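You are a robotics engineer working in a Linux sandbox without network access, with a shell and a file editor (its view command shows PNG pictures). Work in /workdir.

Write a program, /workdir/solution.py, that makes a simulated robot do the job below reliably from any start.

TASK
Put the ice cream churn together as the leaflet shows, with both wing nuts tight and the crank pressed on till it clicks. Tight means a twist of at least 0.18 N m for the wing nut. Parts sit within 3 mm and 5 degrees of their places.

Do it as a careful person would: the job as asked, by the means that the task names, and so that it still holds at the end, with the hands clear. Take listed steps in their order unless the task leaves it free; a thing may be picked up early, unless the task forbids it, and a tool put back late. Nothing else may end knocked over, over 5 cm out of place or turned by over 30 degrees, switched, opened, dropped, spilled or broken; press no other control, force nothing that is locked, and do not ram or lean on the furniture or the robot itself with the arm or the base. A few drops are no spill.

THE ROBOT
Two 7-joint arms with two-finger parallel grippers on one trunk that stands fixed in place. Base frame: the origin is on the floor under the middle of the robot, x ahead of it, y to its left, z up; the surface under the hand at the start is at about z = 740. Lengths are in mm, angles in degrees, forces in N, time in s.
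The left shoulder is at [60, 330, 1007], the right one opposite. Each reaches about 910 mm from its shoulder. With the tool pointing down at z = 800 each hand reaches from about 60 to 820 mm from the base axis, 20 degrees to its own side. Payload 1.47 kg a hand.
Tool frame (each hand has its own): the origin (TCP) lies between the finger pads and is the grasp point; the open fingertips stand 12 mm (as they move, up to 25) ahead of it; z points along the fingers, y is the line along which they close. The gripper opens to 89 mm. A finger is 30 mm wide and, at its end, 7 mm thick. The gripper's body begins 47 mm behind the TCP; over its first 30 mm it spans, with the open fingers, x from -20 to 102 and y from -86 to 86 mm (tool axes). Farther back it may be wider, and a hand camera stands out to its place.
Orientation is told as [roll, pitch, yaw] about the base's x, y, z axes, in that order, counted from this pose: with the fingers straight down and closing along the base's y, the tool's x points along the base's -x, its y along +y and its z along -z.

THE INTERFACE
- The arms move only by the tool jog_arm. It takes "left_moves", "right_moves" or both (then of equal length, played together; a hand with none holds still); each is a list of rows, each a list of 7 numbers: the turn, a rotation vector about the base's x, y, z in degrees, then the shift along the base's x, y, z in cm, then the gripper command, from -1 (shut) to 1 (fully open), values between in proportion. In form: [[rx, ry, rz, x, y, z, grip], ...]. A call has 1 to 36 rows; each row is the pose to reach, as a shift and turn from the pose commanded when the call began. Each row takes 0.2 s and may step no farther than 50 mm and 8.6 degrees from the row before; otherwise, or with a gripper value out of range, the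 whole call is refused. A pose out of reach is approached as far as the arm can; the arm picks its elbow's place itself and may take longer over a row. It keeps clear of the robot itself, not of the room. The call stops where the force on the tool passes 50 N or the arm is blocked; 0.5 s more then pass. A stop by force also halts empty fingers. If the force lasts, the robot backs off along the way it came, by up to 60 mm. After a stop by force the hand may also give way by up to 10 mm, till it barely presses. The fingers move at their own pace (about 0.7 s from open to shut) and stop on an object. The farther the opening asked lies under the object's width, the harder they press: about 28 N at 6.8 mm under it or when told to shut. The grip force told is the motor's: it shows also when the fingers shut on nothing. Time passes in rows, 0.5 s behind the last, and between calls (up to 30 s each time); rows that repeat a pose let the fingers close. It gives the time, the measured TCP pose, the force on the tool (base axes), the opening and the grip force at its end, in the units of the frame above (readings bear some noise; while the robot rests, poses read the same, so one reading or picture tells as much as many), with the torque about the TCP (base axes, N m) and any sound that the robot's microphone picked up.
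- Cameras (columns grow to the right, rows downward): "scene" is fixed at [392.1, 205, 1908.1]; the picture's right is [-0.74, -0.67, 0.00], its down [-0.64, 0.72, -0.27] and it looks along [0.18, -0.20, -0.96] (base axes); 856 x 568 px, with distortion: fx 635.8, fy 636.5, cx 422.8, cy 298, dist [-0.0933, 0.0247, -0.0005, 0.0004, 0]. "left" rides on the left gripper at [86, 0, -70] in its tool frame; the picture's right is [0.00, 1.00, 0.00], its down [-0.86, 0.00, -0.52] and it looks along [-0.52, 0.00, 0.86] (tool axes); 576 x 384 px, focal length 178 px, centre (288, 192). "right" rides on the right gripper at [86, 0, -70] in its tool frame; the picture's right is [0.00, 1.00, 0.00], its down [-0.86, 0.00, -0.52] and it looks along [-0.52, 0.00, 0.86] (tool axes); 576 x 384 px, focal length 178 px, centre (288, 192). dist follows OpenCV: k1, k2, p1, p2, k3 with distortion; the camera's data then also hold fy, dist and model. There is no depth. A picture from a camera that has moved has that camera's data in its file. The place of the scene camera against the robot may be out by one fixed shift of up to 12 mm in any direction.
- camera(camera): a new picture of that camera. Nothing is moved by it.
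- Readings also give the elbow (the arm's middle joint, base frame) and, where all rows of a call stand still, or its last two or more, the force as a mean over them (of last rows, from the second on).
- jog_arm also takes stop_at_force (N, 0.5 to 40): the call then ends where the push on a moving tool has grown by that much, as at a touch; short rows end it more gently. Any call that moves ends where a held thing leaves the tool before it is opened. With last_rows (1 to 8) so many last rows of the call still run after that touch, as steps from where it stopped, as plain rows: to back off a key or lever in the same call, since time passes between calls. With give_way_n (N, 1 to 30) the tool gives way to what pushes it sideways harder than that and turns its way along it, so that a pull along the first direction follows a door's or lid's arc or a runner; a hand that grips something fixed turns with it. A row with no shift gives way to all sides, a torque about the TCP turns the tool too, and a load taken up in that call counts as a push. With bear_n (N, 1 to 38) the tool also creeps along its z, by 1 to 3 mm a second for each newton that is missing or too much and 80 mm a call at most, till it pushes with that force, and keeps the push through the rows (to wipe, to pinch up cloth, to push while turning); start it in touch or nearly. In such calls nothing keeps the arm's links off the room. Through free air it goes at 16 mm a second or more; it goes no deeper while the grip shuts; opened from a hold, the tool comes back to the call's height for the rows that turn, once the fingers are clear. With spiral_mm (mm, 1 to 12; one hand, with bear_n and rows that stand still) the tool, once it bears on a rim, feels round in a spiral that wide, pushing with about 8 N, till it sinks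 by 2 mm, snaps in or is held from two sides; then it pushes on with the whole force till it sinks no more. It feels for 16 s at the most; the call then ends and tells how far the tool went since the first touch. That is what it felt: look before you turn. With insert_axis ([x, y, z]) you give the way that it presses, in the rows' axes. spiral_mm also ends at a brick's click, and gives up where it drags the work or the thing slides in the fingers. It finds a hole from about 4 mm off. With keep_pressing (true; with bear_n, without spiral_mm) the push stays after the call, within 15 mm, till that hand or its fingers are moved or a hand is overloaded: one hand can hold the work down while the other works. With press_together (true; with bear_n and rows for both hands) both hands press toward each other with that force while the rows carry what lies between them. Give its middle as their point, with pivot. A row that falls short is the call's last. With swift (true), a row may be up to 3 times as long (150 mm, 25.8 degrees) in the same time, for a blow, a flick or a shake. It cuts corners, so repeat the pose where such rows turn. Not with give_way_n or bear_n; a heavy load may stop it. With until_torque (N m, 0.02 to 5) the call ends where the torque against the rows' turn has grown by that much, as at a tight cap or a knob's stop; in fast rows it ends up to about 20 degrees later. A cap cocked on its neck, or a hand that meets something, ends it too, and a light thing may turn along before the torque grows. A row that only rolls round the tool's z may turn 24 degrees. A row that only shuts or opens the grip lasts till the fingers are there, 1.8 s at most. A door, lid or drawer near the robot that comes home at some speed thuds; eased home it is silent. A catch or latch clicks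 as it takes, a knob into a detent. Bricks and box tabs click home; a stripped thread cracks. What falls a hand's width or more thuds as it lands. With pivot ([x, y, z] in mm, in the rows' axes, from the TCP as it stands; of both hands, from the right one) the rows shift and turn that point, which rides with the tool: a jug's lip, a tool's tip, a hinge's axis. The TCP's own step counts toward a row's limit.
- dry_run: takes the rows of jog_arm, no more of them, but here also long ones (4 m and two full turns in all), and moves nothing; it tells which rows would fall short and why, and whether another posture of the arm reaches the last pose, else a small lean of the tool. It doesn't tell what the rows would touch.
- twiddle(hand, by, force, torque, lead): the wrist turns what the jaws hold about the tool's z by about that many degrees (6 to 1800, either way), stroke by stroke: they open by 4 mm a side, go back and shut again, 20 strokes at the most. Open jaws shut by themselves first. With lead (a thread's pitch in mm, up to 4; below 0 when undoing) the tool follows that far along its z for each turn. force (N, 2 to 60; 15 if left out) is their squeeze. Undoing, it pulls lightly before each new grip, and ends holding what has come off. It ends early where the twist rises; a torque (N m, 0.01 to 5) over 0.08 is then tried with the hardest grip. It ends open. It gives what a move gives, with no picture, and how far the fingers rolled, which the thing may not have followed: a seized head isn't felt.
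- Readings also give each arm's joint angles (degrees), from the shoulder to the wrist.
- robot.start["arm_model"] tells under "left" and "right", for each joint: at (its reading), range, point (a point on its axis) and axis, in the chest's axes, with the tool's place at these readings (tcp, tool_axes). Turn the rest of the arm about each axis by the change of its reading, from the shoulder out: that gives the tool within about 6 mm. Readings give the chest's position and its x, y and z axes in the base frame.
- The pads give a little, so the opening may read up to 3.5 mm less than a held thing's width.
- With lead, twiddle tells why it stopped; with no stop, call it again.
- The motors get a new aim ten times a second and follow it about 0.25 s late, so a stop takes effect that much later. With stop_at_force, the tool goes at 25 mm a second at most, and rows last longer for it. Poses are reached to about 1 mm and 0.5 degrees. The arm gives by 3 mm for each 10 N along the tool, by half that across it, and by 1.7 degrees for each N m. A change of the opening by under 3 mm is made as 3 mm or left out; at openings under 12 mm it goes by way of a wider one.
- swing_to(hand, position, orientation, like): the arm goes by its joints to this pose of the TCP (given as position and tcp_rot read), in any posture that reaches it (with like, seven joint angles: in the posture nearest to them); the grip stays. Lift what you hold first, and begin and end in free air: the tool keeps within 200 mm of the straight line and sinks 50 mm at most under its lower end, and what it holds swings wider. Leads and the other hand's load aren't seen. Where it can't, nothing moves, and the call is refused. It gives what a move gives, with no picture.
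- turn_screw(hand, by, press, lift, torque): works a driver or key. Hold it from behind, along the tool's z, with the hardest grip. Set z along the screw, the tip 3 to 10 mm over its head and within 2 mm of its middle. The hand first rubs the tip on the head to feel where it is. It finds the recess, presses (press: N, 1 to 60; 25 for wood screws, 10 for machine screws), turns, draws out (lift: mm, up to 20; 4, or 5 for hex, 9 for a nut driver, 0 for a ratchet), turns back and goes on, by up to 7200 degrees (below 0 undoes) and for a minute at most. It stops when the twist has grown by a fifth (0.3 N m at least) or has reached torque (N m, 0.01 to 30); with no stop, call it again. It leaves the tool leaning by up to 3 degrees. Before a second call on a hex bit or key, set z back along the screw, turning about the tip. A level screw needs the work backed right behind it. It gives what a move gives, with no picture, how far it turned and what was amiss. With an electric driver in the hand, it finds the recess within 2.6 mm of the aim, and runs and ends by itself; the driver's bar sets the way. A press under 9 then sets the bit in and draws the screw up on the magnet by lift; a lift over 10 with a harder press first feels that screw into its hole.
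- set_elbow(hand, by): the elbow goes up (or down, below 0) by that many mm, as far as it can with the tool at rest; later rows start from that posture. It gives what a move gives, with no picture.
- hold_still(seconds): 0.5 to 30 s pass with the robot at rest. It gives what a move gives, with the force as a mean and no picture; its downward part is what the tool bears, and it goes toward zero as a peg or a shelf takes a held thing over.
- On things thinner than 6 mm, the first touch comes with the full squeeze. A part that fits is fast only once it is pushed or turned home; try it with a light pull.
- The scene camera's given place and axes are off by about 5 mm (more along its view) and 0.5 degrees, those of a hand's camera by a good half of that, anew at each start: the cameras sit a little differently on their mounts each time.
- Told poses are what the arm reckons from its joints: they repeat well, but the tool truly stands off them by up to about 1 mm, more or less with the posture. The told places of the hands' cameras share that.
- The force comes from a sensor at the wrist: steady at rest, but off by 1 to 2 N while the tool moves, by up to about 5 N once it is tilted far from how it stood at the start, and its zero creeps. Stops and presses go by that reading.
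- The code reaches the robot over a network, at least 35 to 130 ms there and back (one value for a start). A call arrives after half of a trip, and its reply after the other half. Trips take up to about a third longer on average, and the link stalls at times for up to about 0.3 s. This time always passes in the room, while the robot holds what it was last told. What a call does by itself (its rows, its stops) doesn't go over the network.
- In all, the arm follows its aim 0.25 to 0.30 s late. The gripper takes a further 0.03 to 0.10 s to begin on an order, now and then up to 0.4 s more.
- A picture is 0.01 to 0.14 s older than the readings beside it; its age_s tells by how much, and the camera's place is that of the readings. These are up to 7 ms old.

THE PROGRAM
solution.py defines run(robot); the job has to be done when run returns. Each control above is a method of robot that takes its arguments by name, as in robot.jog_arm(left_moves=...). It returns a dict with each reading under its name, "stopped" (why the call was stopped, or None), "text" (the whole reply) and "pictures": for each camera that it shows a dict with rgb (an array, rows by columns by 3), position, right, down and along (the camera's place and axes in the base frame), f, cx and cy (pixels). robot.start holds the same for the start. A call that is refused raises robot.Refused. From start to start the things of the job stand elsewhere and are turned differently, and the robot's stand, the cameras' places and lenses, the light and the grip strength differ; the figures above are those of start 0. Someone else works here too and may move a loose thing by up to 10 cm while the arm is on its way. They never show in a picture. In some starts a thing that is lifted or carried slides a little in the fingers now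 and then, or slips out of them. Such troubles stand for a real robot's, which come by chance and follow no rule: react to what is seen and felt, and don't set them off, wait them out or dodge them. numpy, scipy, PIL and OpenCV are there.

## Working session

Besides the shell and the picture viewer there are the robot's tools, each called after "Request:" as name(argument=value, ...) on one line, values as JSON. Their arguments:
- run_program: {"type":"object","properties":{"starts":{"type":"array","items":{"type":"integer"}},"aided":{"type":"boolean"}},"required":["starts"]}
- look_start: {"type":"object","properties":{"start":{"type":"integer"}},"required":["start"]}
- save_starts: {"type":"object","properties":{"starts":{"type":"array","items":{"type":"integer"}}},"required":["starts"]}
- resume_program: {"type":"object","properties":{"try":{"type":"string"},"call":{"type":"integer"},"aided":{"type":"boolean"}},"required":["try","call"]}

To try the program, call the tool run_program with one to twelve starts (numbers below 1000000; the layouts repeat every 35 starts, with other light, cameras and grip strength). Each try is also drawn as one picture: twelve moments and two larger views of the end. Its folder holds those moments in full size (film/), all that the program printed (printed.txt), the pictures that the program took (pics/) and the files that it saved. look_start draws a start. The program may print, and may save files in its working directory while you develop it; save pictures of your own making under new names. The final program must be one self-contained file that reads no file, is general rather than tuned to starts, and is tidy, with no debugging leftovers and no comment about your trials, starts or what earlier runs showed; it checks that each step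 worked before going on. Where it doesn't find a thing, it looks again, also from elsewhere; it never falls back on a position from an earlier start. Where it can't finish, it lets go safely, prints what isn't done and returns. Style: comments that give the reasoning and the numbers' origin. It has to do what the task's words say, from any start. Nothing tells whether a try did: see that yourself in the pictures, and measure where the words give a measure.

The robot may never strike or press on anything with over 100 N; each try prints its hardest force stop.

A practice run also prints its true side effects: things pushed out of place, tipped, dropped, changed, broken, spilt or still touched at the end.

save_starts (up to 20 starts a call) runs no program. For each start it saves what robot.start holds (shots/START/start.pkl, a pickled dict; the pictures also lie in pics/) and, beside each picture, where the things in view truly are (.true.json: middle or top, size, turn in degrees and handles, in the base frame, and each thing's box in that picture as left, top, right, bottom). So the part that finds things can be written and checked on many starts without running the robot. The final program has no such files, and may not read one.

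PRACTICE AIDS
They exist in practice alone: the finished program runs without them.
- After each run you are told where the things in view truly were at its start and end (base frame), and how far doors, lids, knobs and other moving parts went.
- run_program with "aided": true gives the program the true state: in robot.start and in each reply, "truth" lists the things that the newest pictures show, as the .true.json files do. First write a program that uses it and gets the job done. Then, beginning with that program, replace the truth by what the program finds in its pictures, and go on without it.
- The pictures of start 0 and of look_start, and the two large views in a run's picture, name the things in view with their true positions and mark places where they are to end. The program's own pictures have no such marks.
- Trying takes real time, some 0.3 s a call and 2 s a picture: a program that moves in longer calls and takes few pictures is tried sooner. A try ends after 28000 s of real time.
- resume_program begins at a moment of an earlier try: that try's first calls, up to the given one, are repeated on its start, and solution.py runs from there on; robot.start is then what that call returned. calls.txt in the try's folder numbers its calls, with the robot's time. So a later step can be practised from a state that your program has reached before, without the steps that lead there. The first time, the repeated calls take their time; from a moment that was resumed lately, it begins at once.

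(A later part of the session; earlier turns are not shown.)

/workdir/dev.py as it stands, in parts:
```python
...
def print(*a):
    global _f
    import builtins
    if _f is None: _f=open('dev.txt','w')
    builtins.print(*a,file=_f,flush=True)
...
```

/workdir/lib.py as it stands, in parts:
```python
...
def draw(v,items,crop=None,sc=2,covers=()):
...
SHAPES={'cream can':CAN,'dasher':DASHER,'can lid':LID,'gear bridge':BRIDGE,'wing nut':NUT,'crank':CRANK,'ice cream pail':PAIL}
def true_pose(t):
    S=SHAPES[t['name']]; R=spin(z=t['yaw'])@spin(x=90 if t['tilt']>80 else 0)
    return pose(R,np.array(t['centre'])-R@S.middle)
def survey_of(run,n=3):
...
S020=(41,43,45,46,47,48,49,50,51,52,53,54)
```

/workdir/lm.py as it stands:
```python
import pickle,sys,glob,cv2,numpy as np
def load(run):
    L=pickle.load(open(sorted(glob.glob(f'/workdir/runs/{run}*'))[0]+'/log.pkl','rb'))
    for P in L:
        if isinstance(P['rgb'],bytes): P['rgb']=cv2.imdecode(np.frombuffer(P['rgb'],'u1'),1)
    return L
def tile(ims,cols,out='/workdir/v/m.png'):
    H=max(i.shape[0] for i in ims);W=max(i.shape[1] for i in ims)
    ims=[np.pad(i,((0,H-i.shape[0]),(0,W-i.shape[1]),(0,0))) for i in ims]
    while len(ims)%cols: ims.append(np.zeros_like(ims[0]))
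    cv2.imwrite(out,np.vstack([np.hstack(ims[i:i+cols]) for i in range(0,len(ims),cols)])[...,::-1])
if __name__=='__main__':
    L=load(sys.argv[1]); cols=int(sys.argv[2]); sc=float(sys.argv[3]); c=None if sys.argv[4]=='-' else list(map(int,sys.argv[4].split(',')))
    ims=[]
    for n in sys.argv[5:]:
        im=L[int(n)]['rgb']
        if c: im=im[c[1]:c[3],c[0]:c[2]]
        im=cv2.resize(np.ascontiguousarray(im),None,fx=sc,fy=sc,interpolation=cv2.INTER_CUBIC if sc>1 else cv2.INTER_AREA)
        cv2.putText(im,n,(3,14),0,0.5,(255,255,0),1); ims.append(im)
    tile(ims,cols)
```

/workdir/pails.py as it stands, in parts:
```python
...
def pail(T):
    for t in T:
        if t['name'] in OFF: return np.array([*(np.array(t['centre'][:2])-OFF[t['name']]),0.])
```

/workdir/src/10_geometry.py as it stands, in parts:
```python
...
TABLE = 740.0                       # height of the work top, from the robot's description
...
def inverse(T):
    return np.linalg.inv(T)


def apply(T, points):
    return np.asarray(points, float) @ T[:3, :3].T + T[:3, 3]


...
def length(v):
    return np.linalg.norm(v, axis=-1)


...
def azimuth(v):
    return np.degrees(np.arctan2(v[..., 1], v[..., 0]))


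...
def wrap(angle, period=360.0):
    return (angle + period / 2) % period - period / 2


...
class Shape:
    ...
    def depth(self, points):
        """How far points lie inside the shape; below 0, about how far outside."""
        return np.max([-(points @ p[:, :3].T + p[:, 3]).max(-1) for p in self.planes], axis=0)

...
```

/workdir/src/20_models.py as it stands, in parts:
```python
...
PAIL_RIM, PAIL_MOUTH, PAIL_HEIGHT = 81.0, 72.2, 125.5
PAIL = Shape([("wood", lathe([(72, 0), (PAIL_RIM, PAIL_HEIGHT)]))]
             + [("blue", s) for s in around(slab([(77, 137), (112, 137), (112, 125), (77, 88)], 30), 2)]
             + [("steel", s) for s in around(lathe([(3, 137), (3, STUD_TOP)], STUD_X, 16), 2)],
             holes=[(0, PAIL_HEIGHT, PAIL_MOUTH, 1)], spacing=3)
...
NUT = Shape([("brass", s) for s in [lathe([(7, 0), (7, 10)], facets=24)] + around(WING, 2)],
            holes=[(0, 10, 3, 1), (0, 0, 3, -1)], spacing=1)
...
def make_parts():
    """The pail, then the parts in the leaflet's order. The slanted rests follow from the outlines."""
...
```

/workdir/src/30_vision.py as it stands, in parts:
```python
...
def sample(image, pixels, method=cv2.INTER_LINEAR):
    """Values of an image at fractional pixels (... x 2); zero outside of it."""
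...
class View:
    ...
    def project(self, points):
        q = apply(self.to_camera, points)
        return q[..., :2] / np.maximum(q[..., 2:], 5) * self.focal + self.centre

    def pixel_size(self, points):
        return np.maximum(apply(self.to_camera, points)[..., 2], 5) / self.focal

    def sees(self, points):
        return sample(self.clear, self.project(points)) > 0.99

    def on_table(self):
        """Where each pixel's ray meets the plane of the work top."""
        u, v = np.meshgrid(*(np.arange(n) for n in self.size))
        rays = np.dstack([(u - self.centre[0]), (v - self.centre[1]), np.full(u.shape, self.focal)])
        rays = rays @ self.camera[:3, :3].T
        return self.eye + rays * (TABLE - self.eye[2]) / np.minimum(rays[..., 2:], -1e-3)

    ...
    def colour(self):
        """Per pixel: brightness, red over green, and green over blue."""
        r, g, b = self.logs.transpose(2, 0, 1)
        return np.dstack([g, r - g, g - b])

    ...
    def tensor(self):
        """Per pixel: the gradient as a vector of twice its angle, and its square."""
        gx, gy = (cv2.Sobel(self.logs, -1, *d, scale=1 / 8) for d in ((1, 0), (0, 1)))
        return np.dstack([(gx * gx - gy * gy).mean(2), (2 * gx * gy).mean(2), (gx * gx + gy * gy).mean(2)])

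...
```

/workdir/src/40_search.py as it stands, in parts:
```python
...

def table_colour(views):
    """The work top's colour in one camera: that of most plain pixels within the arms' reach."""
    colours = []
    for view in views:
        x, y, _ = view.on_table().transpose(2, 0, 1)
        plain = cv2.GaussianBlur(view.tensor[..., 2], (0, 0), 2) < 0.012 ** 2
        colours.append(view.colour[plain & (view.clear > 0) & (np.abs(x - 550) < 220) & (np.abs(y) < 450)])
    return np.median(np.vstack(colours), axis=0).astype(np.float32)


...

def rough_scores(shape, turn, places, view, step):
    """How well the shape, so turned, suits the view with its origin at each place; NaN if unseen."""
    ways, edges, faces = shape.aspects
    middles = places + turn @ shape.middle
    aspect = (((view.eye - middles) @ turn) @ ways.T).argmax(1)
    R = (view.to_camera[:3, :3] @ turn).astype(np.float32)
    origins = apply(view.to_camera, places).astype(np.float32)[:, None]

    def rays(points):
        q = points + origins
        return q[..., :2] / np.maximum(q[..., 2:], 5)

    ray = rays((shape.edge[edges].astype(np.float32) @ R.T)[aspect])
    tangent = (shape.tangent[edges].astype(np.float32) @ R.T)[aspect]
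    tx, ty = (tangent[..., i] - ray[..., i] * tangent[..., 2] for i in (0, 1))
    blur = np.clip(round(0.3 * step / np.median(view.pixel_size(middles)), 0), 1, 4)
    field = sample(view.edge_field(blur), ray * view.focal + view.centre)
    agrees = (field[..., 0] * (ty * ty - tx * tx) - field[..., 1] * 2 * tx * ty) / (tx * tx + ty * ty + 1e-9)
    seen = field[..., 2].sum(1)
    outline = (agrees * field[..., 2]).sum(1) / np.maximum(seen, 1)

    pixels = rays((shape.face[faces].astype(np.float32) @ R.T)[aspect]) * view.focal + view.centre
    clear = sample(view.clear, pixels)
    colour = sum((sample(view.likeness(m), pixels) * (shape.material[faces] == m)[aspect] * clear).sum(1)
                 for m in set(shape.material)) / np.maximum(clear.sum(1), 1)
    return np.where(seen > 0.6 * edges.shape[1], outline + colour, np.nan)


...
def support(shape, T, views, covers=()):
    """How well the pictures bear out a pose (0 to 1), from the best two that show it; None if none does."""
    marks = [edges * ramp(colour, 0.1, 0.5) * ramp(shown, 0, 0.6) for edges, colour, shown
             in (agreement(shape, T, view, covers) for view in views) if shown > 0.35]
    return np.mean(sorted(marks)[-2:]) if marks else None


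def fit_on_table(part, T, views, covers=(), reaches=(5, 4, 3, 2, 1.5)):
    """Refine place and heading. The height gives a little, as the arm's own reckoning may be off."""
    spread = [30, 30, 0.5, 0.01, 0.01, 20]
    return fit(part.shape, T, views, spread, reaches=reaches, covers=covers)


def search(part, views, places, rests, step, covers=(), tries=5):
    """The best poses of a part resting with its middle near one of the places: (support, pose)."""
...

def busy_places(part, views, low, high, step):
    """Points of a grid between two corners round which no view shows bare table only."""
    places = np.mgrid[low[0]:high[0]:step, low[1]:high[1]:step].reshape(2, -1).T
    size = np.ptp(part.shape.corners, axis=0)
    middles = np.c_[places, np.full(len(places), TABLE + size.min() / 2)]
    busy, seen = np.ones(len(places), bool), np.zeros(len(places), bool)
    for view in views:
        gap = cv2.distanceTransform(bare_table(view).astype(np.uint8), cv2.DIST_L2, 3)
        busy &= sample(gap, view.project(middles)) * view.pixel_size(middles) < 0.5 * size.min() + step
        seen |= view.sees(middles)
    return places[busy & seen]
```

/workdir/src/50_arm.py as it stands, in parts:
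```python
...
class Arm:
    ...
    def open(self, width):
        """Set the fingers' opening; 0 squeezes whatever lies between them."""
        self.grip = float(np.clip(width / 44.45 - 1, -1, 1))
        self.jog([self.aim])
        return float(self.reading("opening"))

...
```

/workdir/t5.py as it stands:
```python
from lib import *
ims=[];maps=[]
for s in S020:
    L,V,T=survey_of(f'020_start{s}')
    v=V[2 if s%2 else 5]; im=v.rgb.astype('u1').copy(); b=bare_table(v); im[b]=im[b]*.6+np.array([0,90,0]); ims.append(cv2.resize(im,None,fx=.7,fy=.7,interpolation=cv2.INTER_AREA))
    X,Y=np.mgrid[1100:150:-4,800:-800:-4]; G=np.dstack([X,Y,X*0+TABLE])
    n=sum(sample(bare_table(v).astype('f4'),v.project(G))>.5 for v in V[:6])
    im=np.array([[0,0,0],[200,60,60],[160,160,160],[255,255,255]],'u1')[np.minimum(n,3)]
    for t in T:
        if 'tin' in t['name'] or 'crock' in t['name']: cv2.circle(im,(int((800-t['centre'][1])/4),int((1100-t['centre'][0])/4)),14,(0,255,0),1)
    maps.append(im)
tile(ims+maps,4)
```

View /workdir/v/m.png

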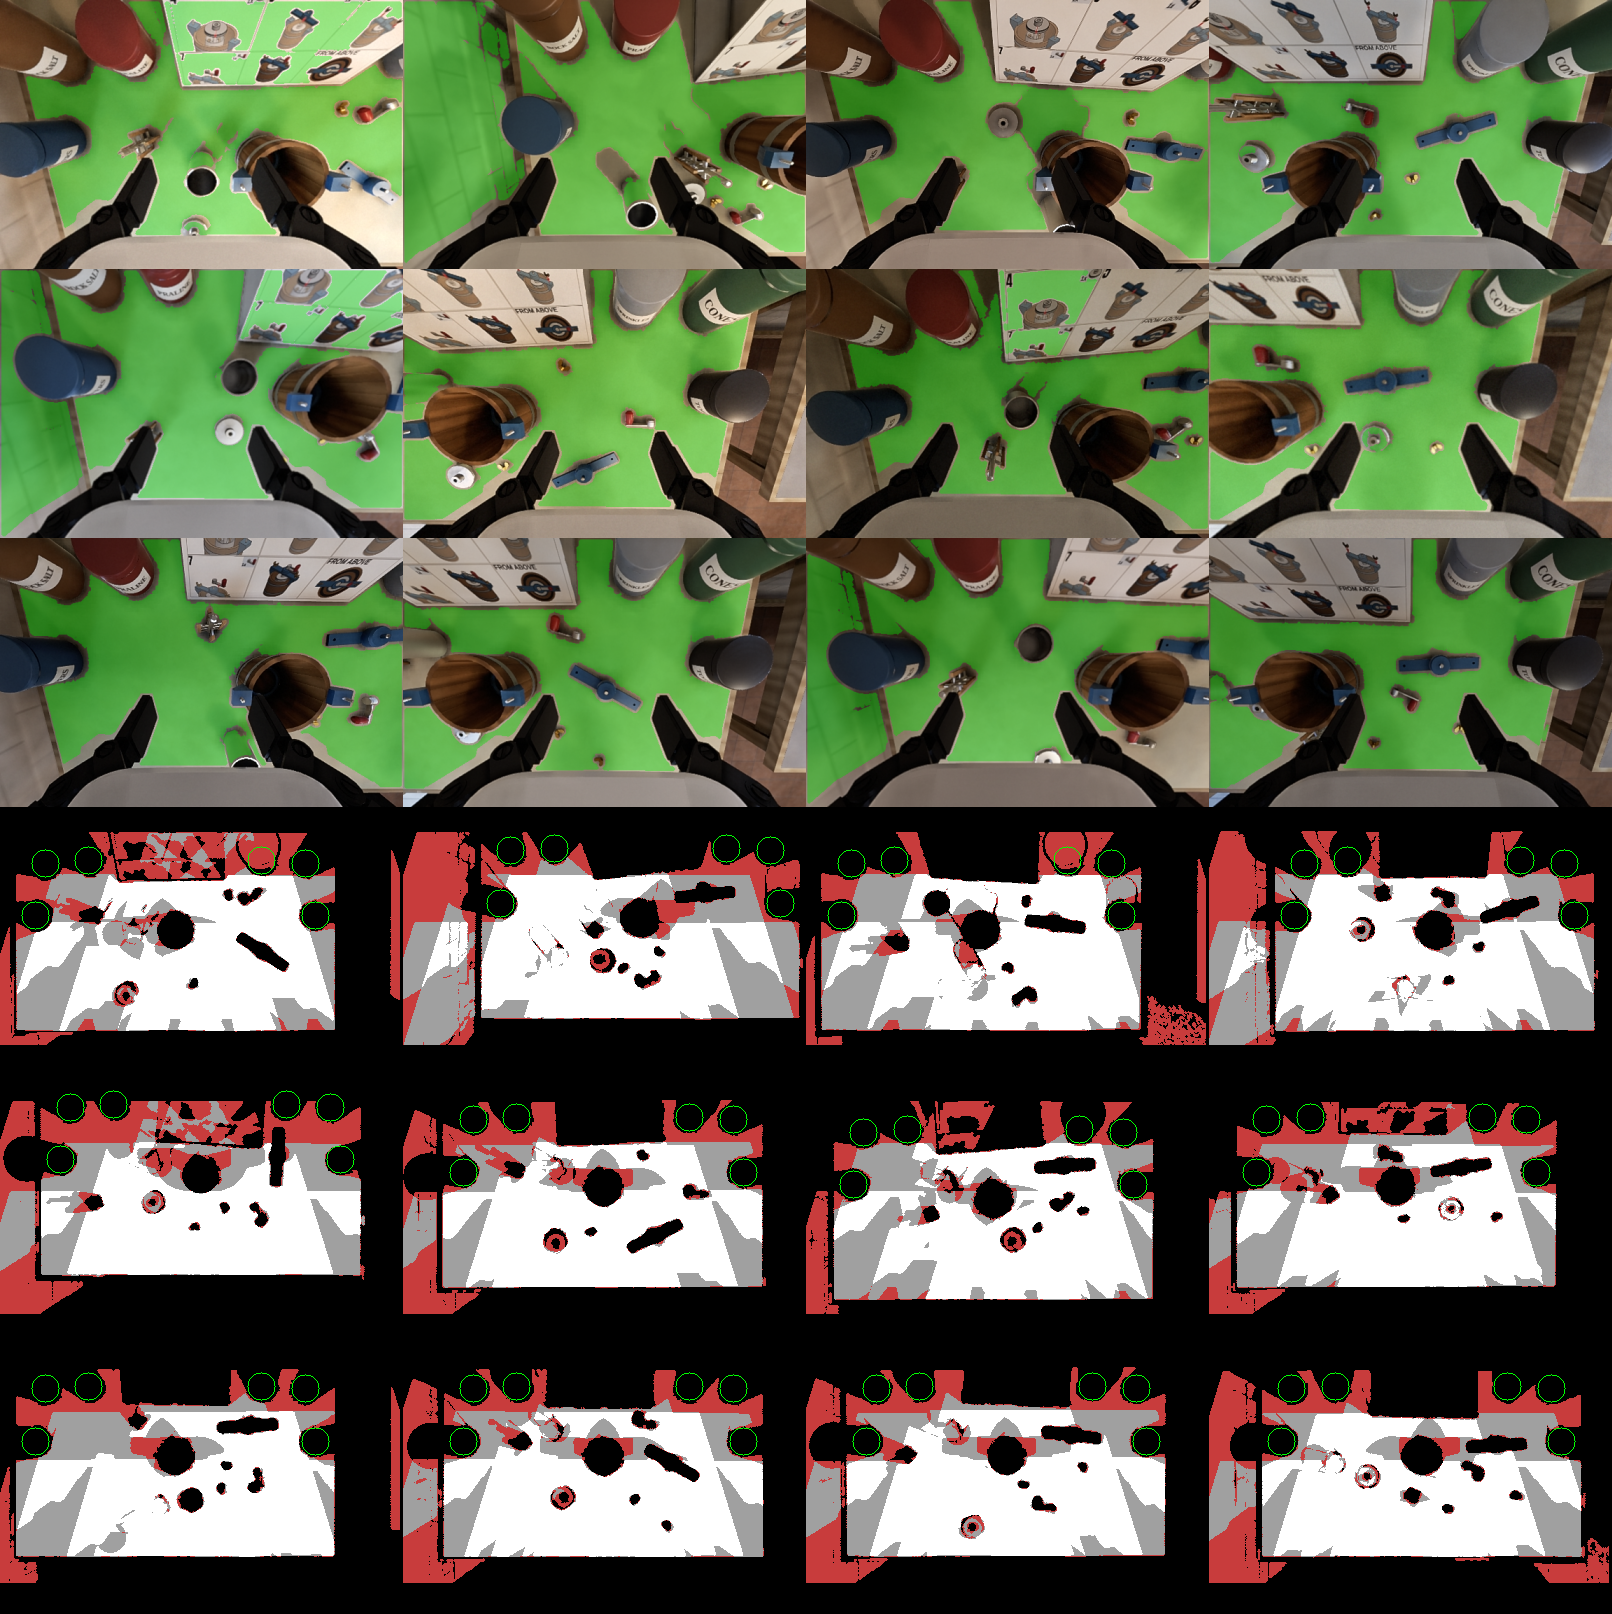

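```bash
cd /workdir; python3 - <<'E'
s=open('src/40_search.py').read()
a=s.index('def table_colour'); b=s.index('def rough_scores')
s=s[:a]+'''def near_work(view):
    """Pixels that look at the stretch of work top right in front of the robot."""
    x, y, _ = view.on_table().transpose(2, 0, 1)
    return (view.clear > 0) & (np.abs(x - 540) < 210) & (np.abs(y) < 450)


def table_colour(views):
    """The work top's colour in one camera: that of most plain pixels."""
    plain = [near_work(v) & (cv2.GaussianBlur(v.tensor[..., 2], (0, 0), 2) < 0.012 ** 2) for v in views]
    return np.median(np.vstack([v.colour[p] for v, p in zip(views, plain)]), axis=0).astype(np.float32)


def bare_table(view):
    """Pixels of bare work top: plain, of its hue, and broadly joined to the stretch near the robot."""
    if "bare" not in view.cache:
        light, red, yellow = (view.colour - view.table_colour).transpose(2, 0, 1)
        tint = cv2.GaussianBlur(view.colour[..., 1:], (0, 0), 1.2)
        tint_change = sum(cv2.Sobel(tint, -1, *d, scale=1 / 8) ** 2 for d in ((1, 0), (0, 1))).sum(2)
        # Shadows are softer than any outline, and they hardly change the tint.
        plain = (view.tensor[..., 2] < 0.04 ** 2) & (tint_change < 0.016 ** 2) & (view.clear > 0)
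        plain &= (np.abs(red) < 0.19) & (np.abs(yellow) < 0.25) & (light > -1.4)
        patches, _ = ndimage.label(ndimage.binary_erosion(plain, iterations=5, border_value=1))
        sizes = np.bincount(patches[near_work(view)], minlength=1)
        broad = np.isin(patches, np.nonzero(sizes[1:] > 500)[0] + 1)
        view.cache["bare"] = ndimage.binary_dilation(broad, iterations=9, mask=plain)
    return view.cache["bare"]


'''+s[b:]
open('src/40_search.py','w').write(s)
E
time python3 t5.py
```

```text
real	0m9.336s
user	0m8.740s
sys	0m0.455s
```

View /workdir/v/m.png

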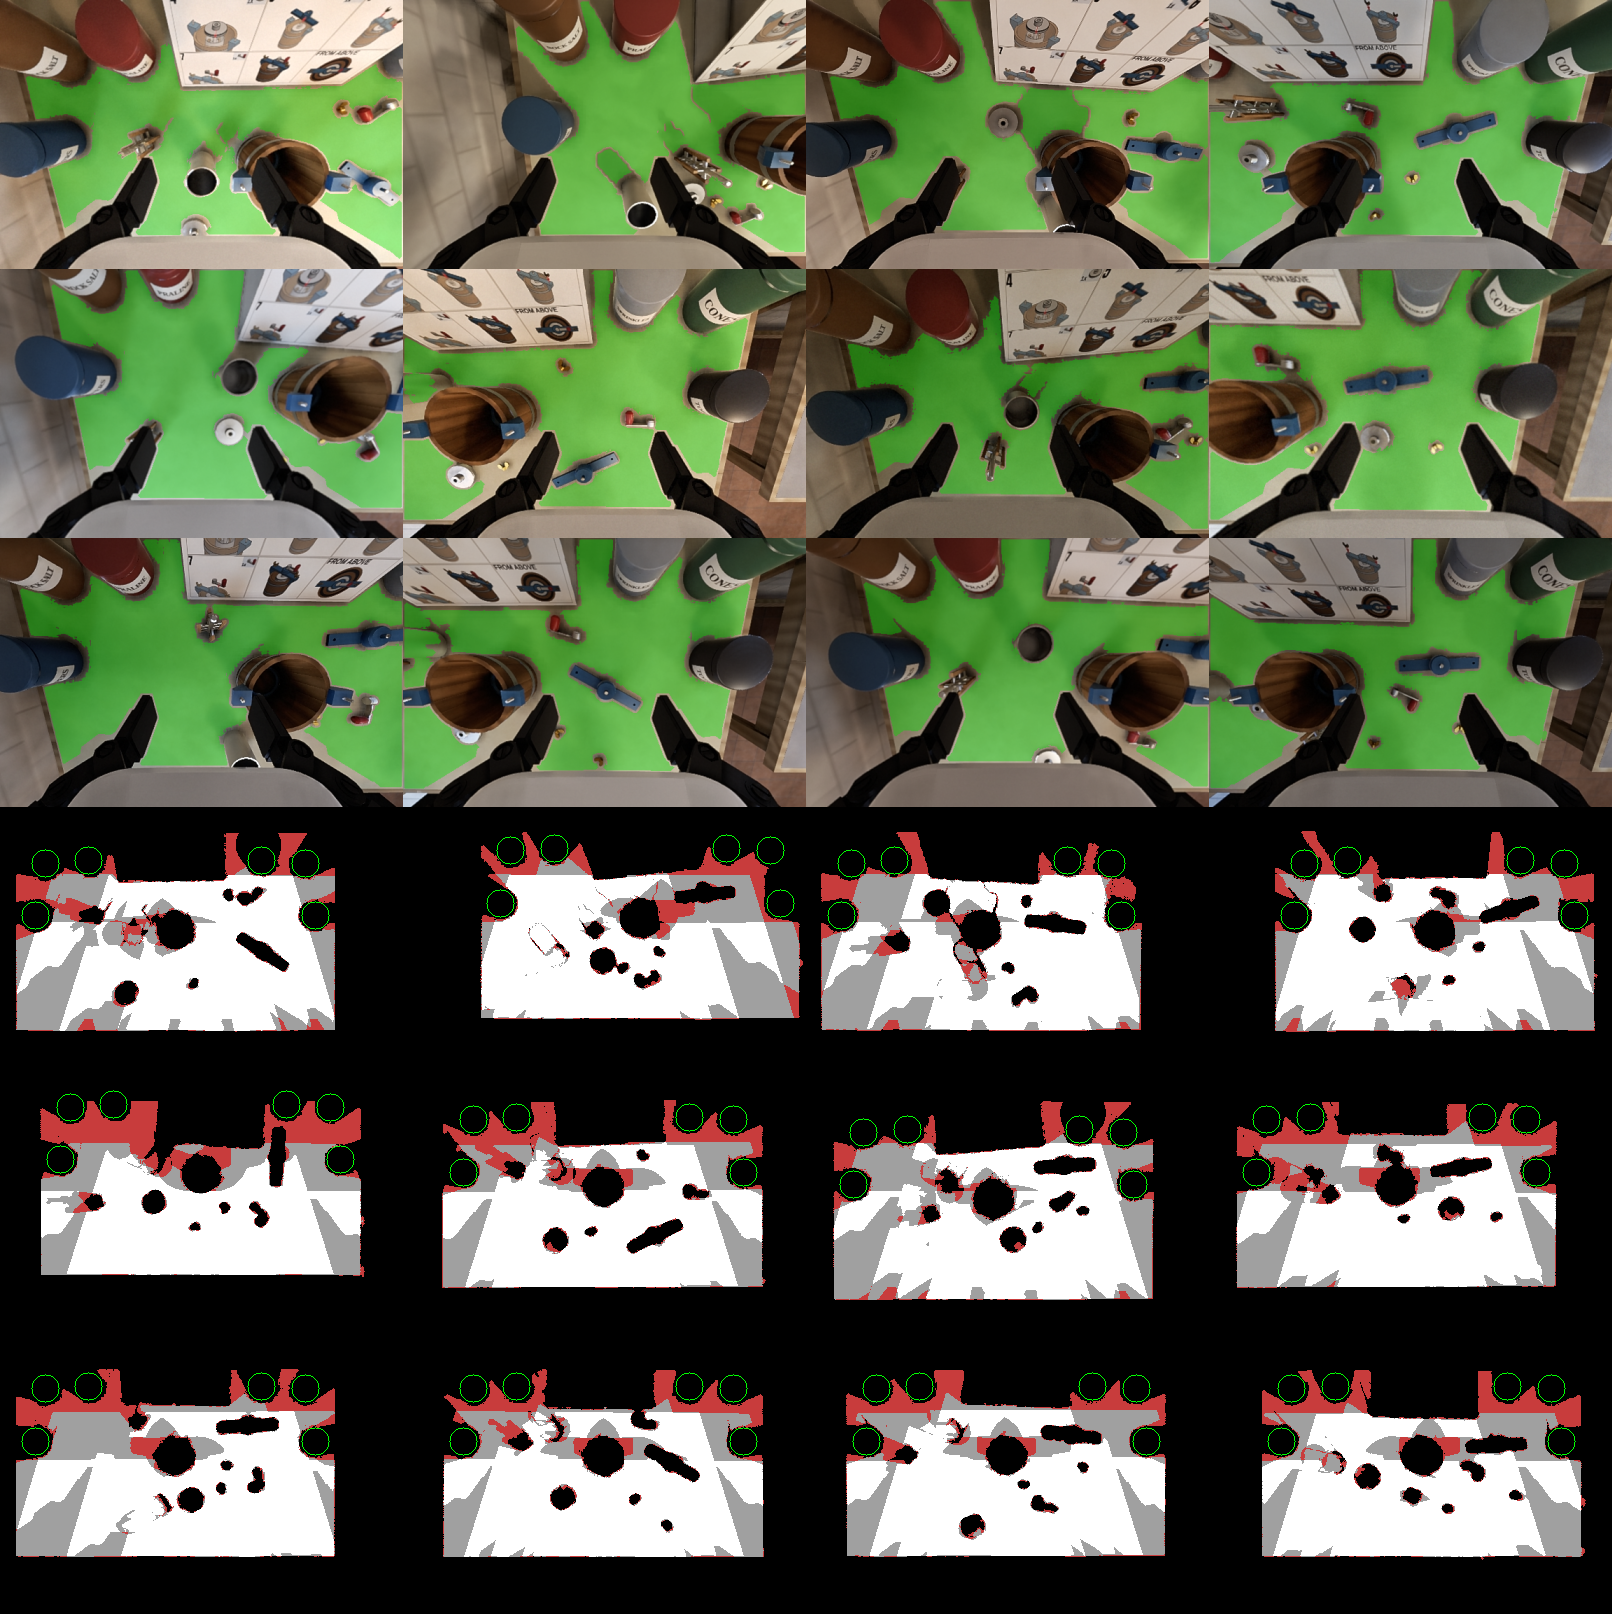

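```bash
cd /workdir; python3 - <<'E'
s=open('src/40_search.py').read()
a=s.index('def busy_places')
s=s[:a].rstrip()+'\n'
open('src/40_search.py','w').write(s)
E
cat > src/45_room.py <<'E'


# ---------------------------------------------------------------- what stands where

CELL = 3.0
CORNER = np.array([0.0, -810.0])                    # the maps cover all that the arms can reach
CELLS = np.stack(np.mgrid[:400, :540], -1) * CELL + CORNER
MARGINS = (3, 6, 12, 21)                            # clearances that plans are graded by
TALL = 200                                          # for whatever is no part: more than any tin


def cell_of(points):
    k = np.rint((points[..., :2] - CORNER) / CELL).astype(int)
    return np.clip(k[..., 0], 0, CELLS.shape[0] - 1), np.clip(k[..., 1], 0, CELLS.shape[1] - 1)


def disc(radius):
    return cv2.getStructuringElement(cv2.MORPH_ELLIPSE, (2 * round(radius / CELL) + 1,) * 2)


def distance_to(mask):
    return cv2.distanceTransform((~mask).astype(np.uint8), cv2.DIST_L2, 5) * CELL


class Room:
    """The parts as last seen, and the work top as far as it has been seen bare."""

    def __init__(self):
        self.things = make_parts()
        self.pail, *self.parts = self.things
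        self.bare = np.zeros(CELLS.shape[:2], bool)

    def map_table(self, views):
        points = np.dstack([CELLS, np.full(CELLS.shape[:2], TABLE)])
        for view in views:
            self.bare |= sample(bare_table(view).astype(np.float32), view.project(points)) > 0.5

    def known(self, but=None):
        return [(p.shape, p.pose) for p in self.things if p.pose is not None and p is not but]

    def tops(self, but=None):
        """Height map of the known things; 0 where there is none."""
        top = np.zeros(CELLS.shape[:2], np.float32)
        for shape, T in self.known(but):
            points = shape.skin
            if shape is PAIL:                                                   # it is hollow
                points = points[length(points[:, :2]) > PAIL_MOUTH - 1]
            points = apply(T, points)
            np.maximum.at(top, cell_of(points), points[:, 2])
        return cv2.morphologyEx(top, cv2.MORPH_CLOSE, disc(9))

    def surroundings(self):
        """Cells of the tins, the leaflet and all that lies past the work top's edges."""
        unseen = ~self.bare & (distance_to(ndimage.binary_fill_holes(self.tops() > 0)) > 6)
        blobs, _ = ndimage.label(cv2.morphologyEx(unseen.astype(np.uint8), cv2.MORPH_OPEN, disc(36)))
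        # What is smaller than a tin's foot is a part, or a shadow. The pail is not known at first.
        least = 11000 if self.pail.pose is not None else 60000
        return (blobs > 0) & (np.bincount(blobs.ravel())[blobs] * CELL ** 2 > least)

    def heights(self, but=None):
        """Height map of all that a hand must keep clear of, grown by each of the margins."""
        front = CELLS[self.bare][:, 0].min() + 60           # nothing stands on the robot's side
        top = np.maximum(self.tops(but), (self.surroundings() & (CELLS[..., 0] > front)) * (TABLE + TALL))
        return np.array([cv2.dilate(top.astype(np.float32), disc(m)) + m for m in MARGINS])

    def places_for(self, part, views, step, everywhere):
        """Places where the part might be: no view shows only bare table there, and nothing else is."""
        places = np.mgrid[150:1050:step, -750:750:step].reshape(2, -1).T
        half = np.ptp(part.shape.corners, axis=0).min() / 2
        middles = np.c_[places, np.full(len(places), TABLE + half)]
        possible = distance_to(self.bare) < half + 30
        if not everywhere:
            possible &= ~self.surroundings() & ~ndimage.binary_fill_holes(self.tops(part) > 0)
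        possible, seen = possible[cell_of(places)], False
        for view in views:
            gap = cv2.distanceTransform(bare_table(view).astype(np.uint8), cv2.DIST_L2, 3)
            possible &= sample(gap, view.project(middles)) * view.pixel_size(middles) < half + step
            seen |= view.sees(middles)
        return places[possible & seen]

    def overlaps(self, part, T):
        """Whether the part would lie in the same space as a known thing."""
        skin = apply(T, part.shape.skin[::9])
        return any((shape.depth(apply(inverse(place), skin)) > -1).mean() > 0.15
                   for shape, place in self.known(part))

    def seek(self, part, views, rests, everywhere=False):
        """Poses of the part on the table, with their support, the best first."""
        step = 5 if part.shape is NUT else 7
        places = self.places_for(part, views, step, everywhere)
        found = search(part, views, places, rests, step, self.known(part)) if len(places) else []
        return [(mark, T) for mark, T in found if not self.overlaps(part, T)]
E
cat > t2.py <<'E'
from lib import *
import time,sys
from multiprocessing import Pool
NM={'pail':'ice cream pail','can':'cream can','dasher':'dasher','lid':'can lid','bridge':'gear bridge','first wing nut':'wing nut','second wing nut':'wing nut','crank':'crank'}
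def one(s):
    cv2.setNumThreads(1)
    L,V,T=survey_of(f'020_start{s}'); room=Room(); room.map_table(V[:6]); out=[]
    for k in (0,4,1,3,2,7,5,6):
        p=room.things[k]; t0=time.time()
        F=room.seek(p,V[:6],p.rests[:1])
        TT=[true_pose(t) for t in T if t['name']==NM[p.name]]
        def err(X):
            e=[(length(apply(X,p.shape.middle)-apply(Q,p.shape.middle)),wrap(azimuth(X[:3,0])-azimuth(Q[:3,0]),p.period if abs(Q[2,2])>.9 else 360) if p.period else 0) for Q in TT]; return min(e or [(-1,0)])
        if F: p.pose=F[0][1]
        good=[m for m,X in F if err(X)[0]<8 and abs(err(X)[1])<12]; bad=[m for m,X in F if not(err(X)[0]<8 and abs(err(X)[1])<12)]
        out.append('%s %.0fs %s/%s%s'%(p.name[:3],time.time()-t0,'%.2f'%good[0] if good else '--','%.2f'%bad[0] if bad else '--','(%.1f,%.0f)'%err(F[0][1]) if F else ''))
    return f'{s} '+' | '.join(out)
if __name__=='__main__':
    for r in Pool(2).imap(one,S020): print(r)
E
export OMP_NUM_THREADS=1 OPENBLAS_NUM_THREADS=1; time python3 t2.py
```

```text
41 pai 20s 0.80/0.60(0.5,-0) | bri 8s 0.83/0.25(0.4,-0) | can 1s 0.77/0.45(1.0,0) | lid 0s 0.80/--(0.7,0) | das 5s 0.60/0.28(0.8,0) | cra 4s 0.67/0.51(0.5,1) | fir 3s 0.71/0.00(1.2,2) | sec 3s --/0.00(305.4,-77)
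43 pai 18s 0.78/0.61(0.9,-0) | bri 6s 0.85/0.29(1.4,-1) | can 1s 0.82/0.33(1.4,0) | lid 0s 0.90/--(1.3,0) | das 5s 0.64/0.37(0.7,0) | cra 4s 0.67/0.39(1.0,-1) | fir 3s 0.75/0.00(0.7,0) | sec 2s 0.63/0.00(1.1,-1)
45 pai 20s 0.78/0.57(1.0,-0) | bri 8s 0.90/0.23(1.5,-0) | can 0s 0.92/0.43(0.8,0) | lid 0s 0.86/--(1.0,0) | das 4s 0.73/0.27(1.5,0) | cra 4s 0.74/0.54(1.7,-1) | fir 3s 0.71/0.00(1.5,0) | sec 3s 0.69/0.00(1.4,0)
46 pai 20s 0.71/0.51(0.2,0) | bri 7s 0.86/0.20(1.2,0) | can 1s 0.77/0.39(1.7,0) | lid 0s 0.85/--(0.9,0) | das 4s 0.72/0.32(1.6,-0) | cra 4s 0.74/0.39(1.3,2) | fir 3s 0.70/0.00(0.7,-1) | sec 3s 0.69/0.00(1.5,0)
47 pai 17s 0.70/0.50(1.3,0) | bri 6s 0.82/0.29(1.5,-1) | can 0s 0.72/0.37(0.5,0) | lid 0s 0.81/--(0.8,0) | das 4s 0.64/0.18(0.6,0) | cra 4s 0.60/0.40(0.8,-1) | fir 3s --/0.00(266.4,-90) | sec 3s --/0.00(268.7,-121)
48 pai 19s 0.73/0.56(0.9,-0) | bri 7s 0.89/0.25(1.9,0) | can 1s 0.89/0.36(1.3,0) | lid 0s 0.87/--(1.9,0) | das 4s 0.58/0.24(1.3,-1) | cra 4s 0.74/0.40(1.6,-1) | fir 3s 0.71/0.00(1.3,1) | sec 3s 0.70/0.00(1.5,0)
49 pai 19s 0.74/0.62(1.1,-0) | bri 6s 0.79/0.18(1.2,0) | can 1s 0.94/0.39(1.2,0) | lid 0s 0.83/--(1.5,0) | das 4s 0.68/0.36(0.7,-0) | cra 4s 0.66/0.38(1.6,0) | fir 3s 0.70/0.00(1.7,0) | sec 3s 0.69/0.00(1.6,-0)
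50 pai 17s 0.67/0.51(2.4,0) | bri 6s 0.82/0.20(2.8,-0) | can 1s 0.71/0.50(1.8,0) | lid 0s 0.82/--(2.2,0) | das 4s --/0.50(8.7,2) | cra 4s 0.57/0.60(282.3,-61) | fir 3s --/0.00(251.1,22) | sec 3s --/0.00(260.5,80)
51 pai 15s 0.64/0.44(0.6,3) | bri 5s 0.91/0.36(0.6,-0) | can 1s 0.80/0.47(2.4,0) | lid 0s 0.88/--(2.5,0) | das 3s --/0.23(115.3,21) | cra 3s 0.71/0.60(1.5,-0) | fir 2s 0.77/0.00(2.2,-0) | sec 3s 0.72/0.00(1.5,-0)
52 pai 15s 0.77/0.57(1.8,-0) | bri 5s 0.89/0.14(2.7,-0) | can 0s 0.83/0.41(1.3,0) | lid 0s 0.87/--(1.6,0) | das 4s 0.68/0.29(5.3,0) | cra 4s 0.61/0.42(3.0,-0) | fir 3s 0.67/0.00(2.0,-0) | sec 3s --/0.00(298.4,-103)
53 pai 19s 0.69/0.50(1.0,-0) | bri 7s 0.76/0.32(0.9,-0) | can 1s 0.81/0.34(1.7,0) | lid 0s 0.82/--(1.9,0) | das 4s 0.59/0.19(0.9,0) | cra 4s 0.67/0.27(1.8,-0) | fir 3s 0.65/0.00(1.9,-5) | sec 2s 0.59/0.00(1.7,-0)
54 pai 19s 0.71/0.56(0.6,0) | bri 8s 0.86/0.16(2.2,-0) | can 1s 0.77/0.41(0.8,0) | lid 0s 0.88/--(0.8,0) | das 5s 0.68/0.33(0.8,-1) | cra 4s --/0.49(6.2,-13) | fir 3s 0.67/0.00(0.5,-1) | sec 3s --/0.00(311.6,15)
real	4m6.845s
user	7m49.715s
sys	0m1.031s
```

```bash
cd /workdir; cat > t6.py <<'E'
from lib import *
ims=[]
for s,name,k in ((41,'wing nut',5),(47,'wing nut',5),(50,'wing nut',5),(52,'wing nut',5),(54,'wing nut',5),(51,'dasher',2),(50,'dasher',2),(50,'crank',7),(54,'crank',7)):
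    L,V,T=survey_of(f'020_start{s}'); room=Room(); room.map_table(V[:6])
    for p in room.things:
        for t in T:
            if SHAPES.get(t['name']) is p.shape and t['name']!=name: p.pose=true_pose(t)
    p=room.things[k]; pl=room.places_for(p,V[:6],5 if k==5 else 7,False)
    for t in T:
        if t['name']==name:
            Q=true_pose(t); m=apply(Q,p.shape.middle)
            F=fit_on_table(p,Q,V[:6],room.known())
            print(s,name,len(pl),'dist %.1f'%length(pl-m[:2]).min(),'sur',room.surroundings()[cell_of(m)],'rough',np.array([rough_scores(p.shape,Q[:3,:3],Q[None,:3,3],v,5)[0] for v in V[:6]]),'sup %.2f'%support(p.shape,F,V[:6],room.known()))
            row=[draw(v,[(p.shape,Q)],20 if k==5 else 40,4 if k==5 else 2) for v in V[:6]]
            ims+=row
tile(ims,12)
E
python3 t6.py
```

```text
41 wing nut 5487 dist 1.4 sur False rough [ nan 1.36 1.28  nan 1.26 1.28] sup 0.70
41 wing nut 5487 dist 1.0 sur False rough [1.05 0.41  nan 1.17 1.05  nan] sup 0.60
47 wing nut 4996 dist 2.2 sur False rough [1.29 0.94  nan 1.01 0.89 0.34] sup 0.63
47 wing nut 4996 dist 2.8 sur False rough [1.02 1.19 0.69 0.95 0.84  nan] sup 0.62
50 wing nut 5571 dist 1.0 sur False rough [1.06 1.18  nan 0.77 0.91 0.54] sup 0.66
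50 wing nut 5571 dist 2.8 sur False rough [ nan 0.59  nan 0.93 0.68 0.48] sup 0.56
52 wing nut 5296 dist 2.2 sur False rough [0.93 1.04 0.98 1.13  nan 0.88] sup 0.63
52 wing nut 5296 dist 2.2 sur False rough [0.8  1.16 0.72 0.98 1.12 1.07] sup 0.66
54 wing nut 5406 dist 1.0 sur False rough [ nan 1.12  nan 1.07 1.07  nan] sup 0.66
54 wing nut 5406 dist 2.8 sur False rough [1.21 1.03 0.92 1.15 1.14 1.03] sup 0.66
51 dasher 7374 dist 2.2 sur False rough [ nan  nan 1.07  nan  nan  nan] sup 0.60
50 dasher 7419 dist 2.0 sur False rough [ nan 1.18 1.16  nan 1.06  nan] sup 0.59
50 crank 4089 dist 2.8 sur False rough [ nan 0.41 1.14  nan 0.17 1.29] sup 0.57
54 crank 4147 dist 1.4 sur False rough [ nan 1.19 0.27 1.29 1.27 1.3 ] sup 0.71
```

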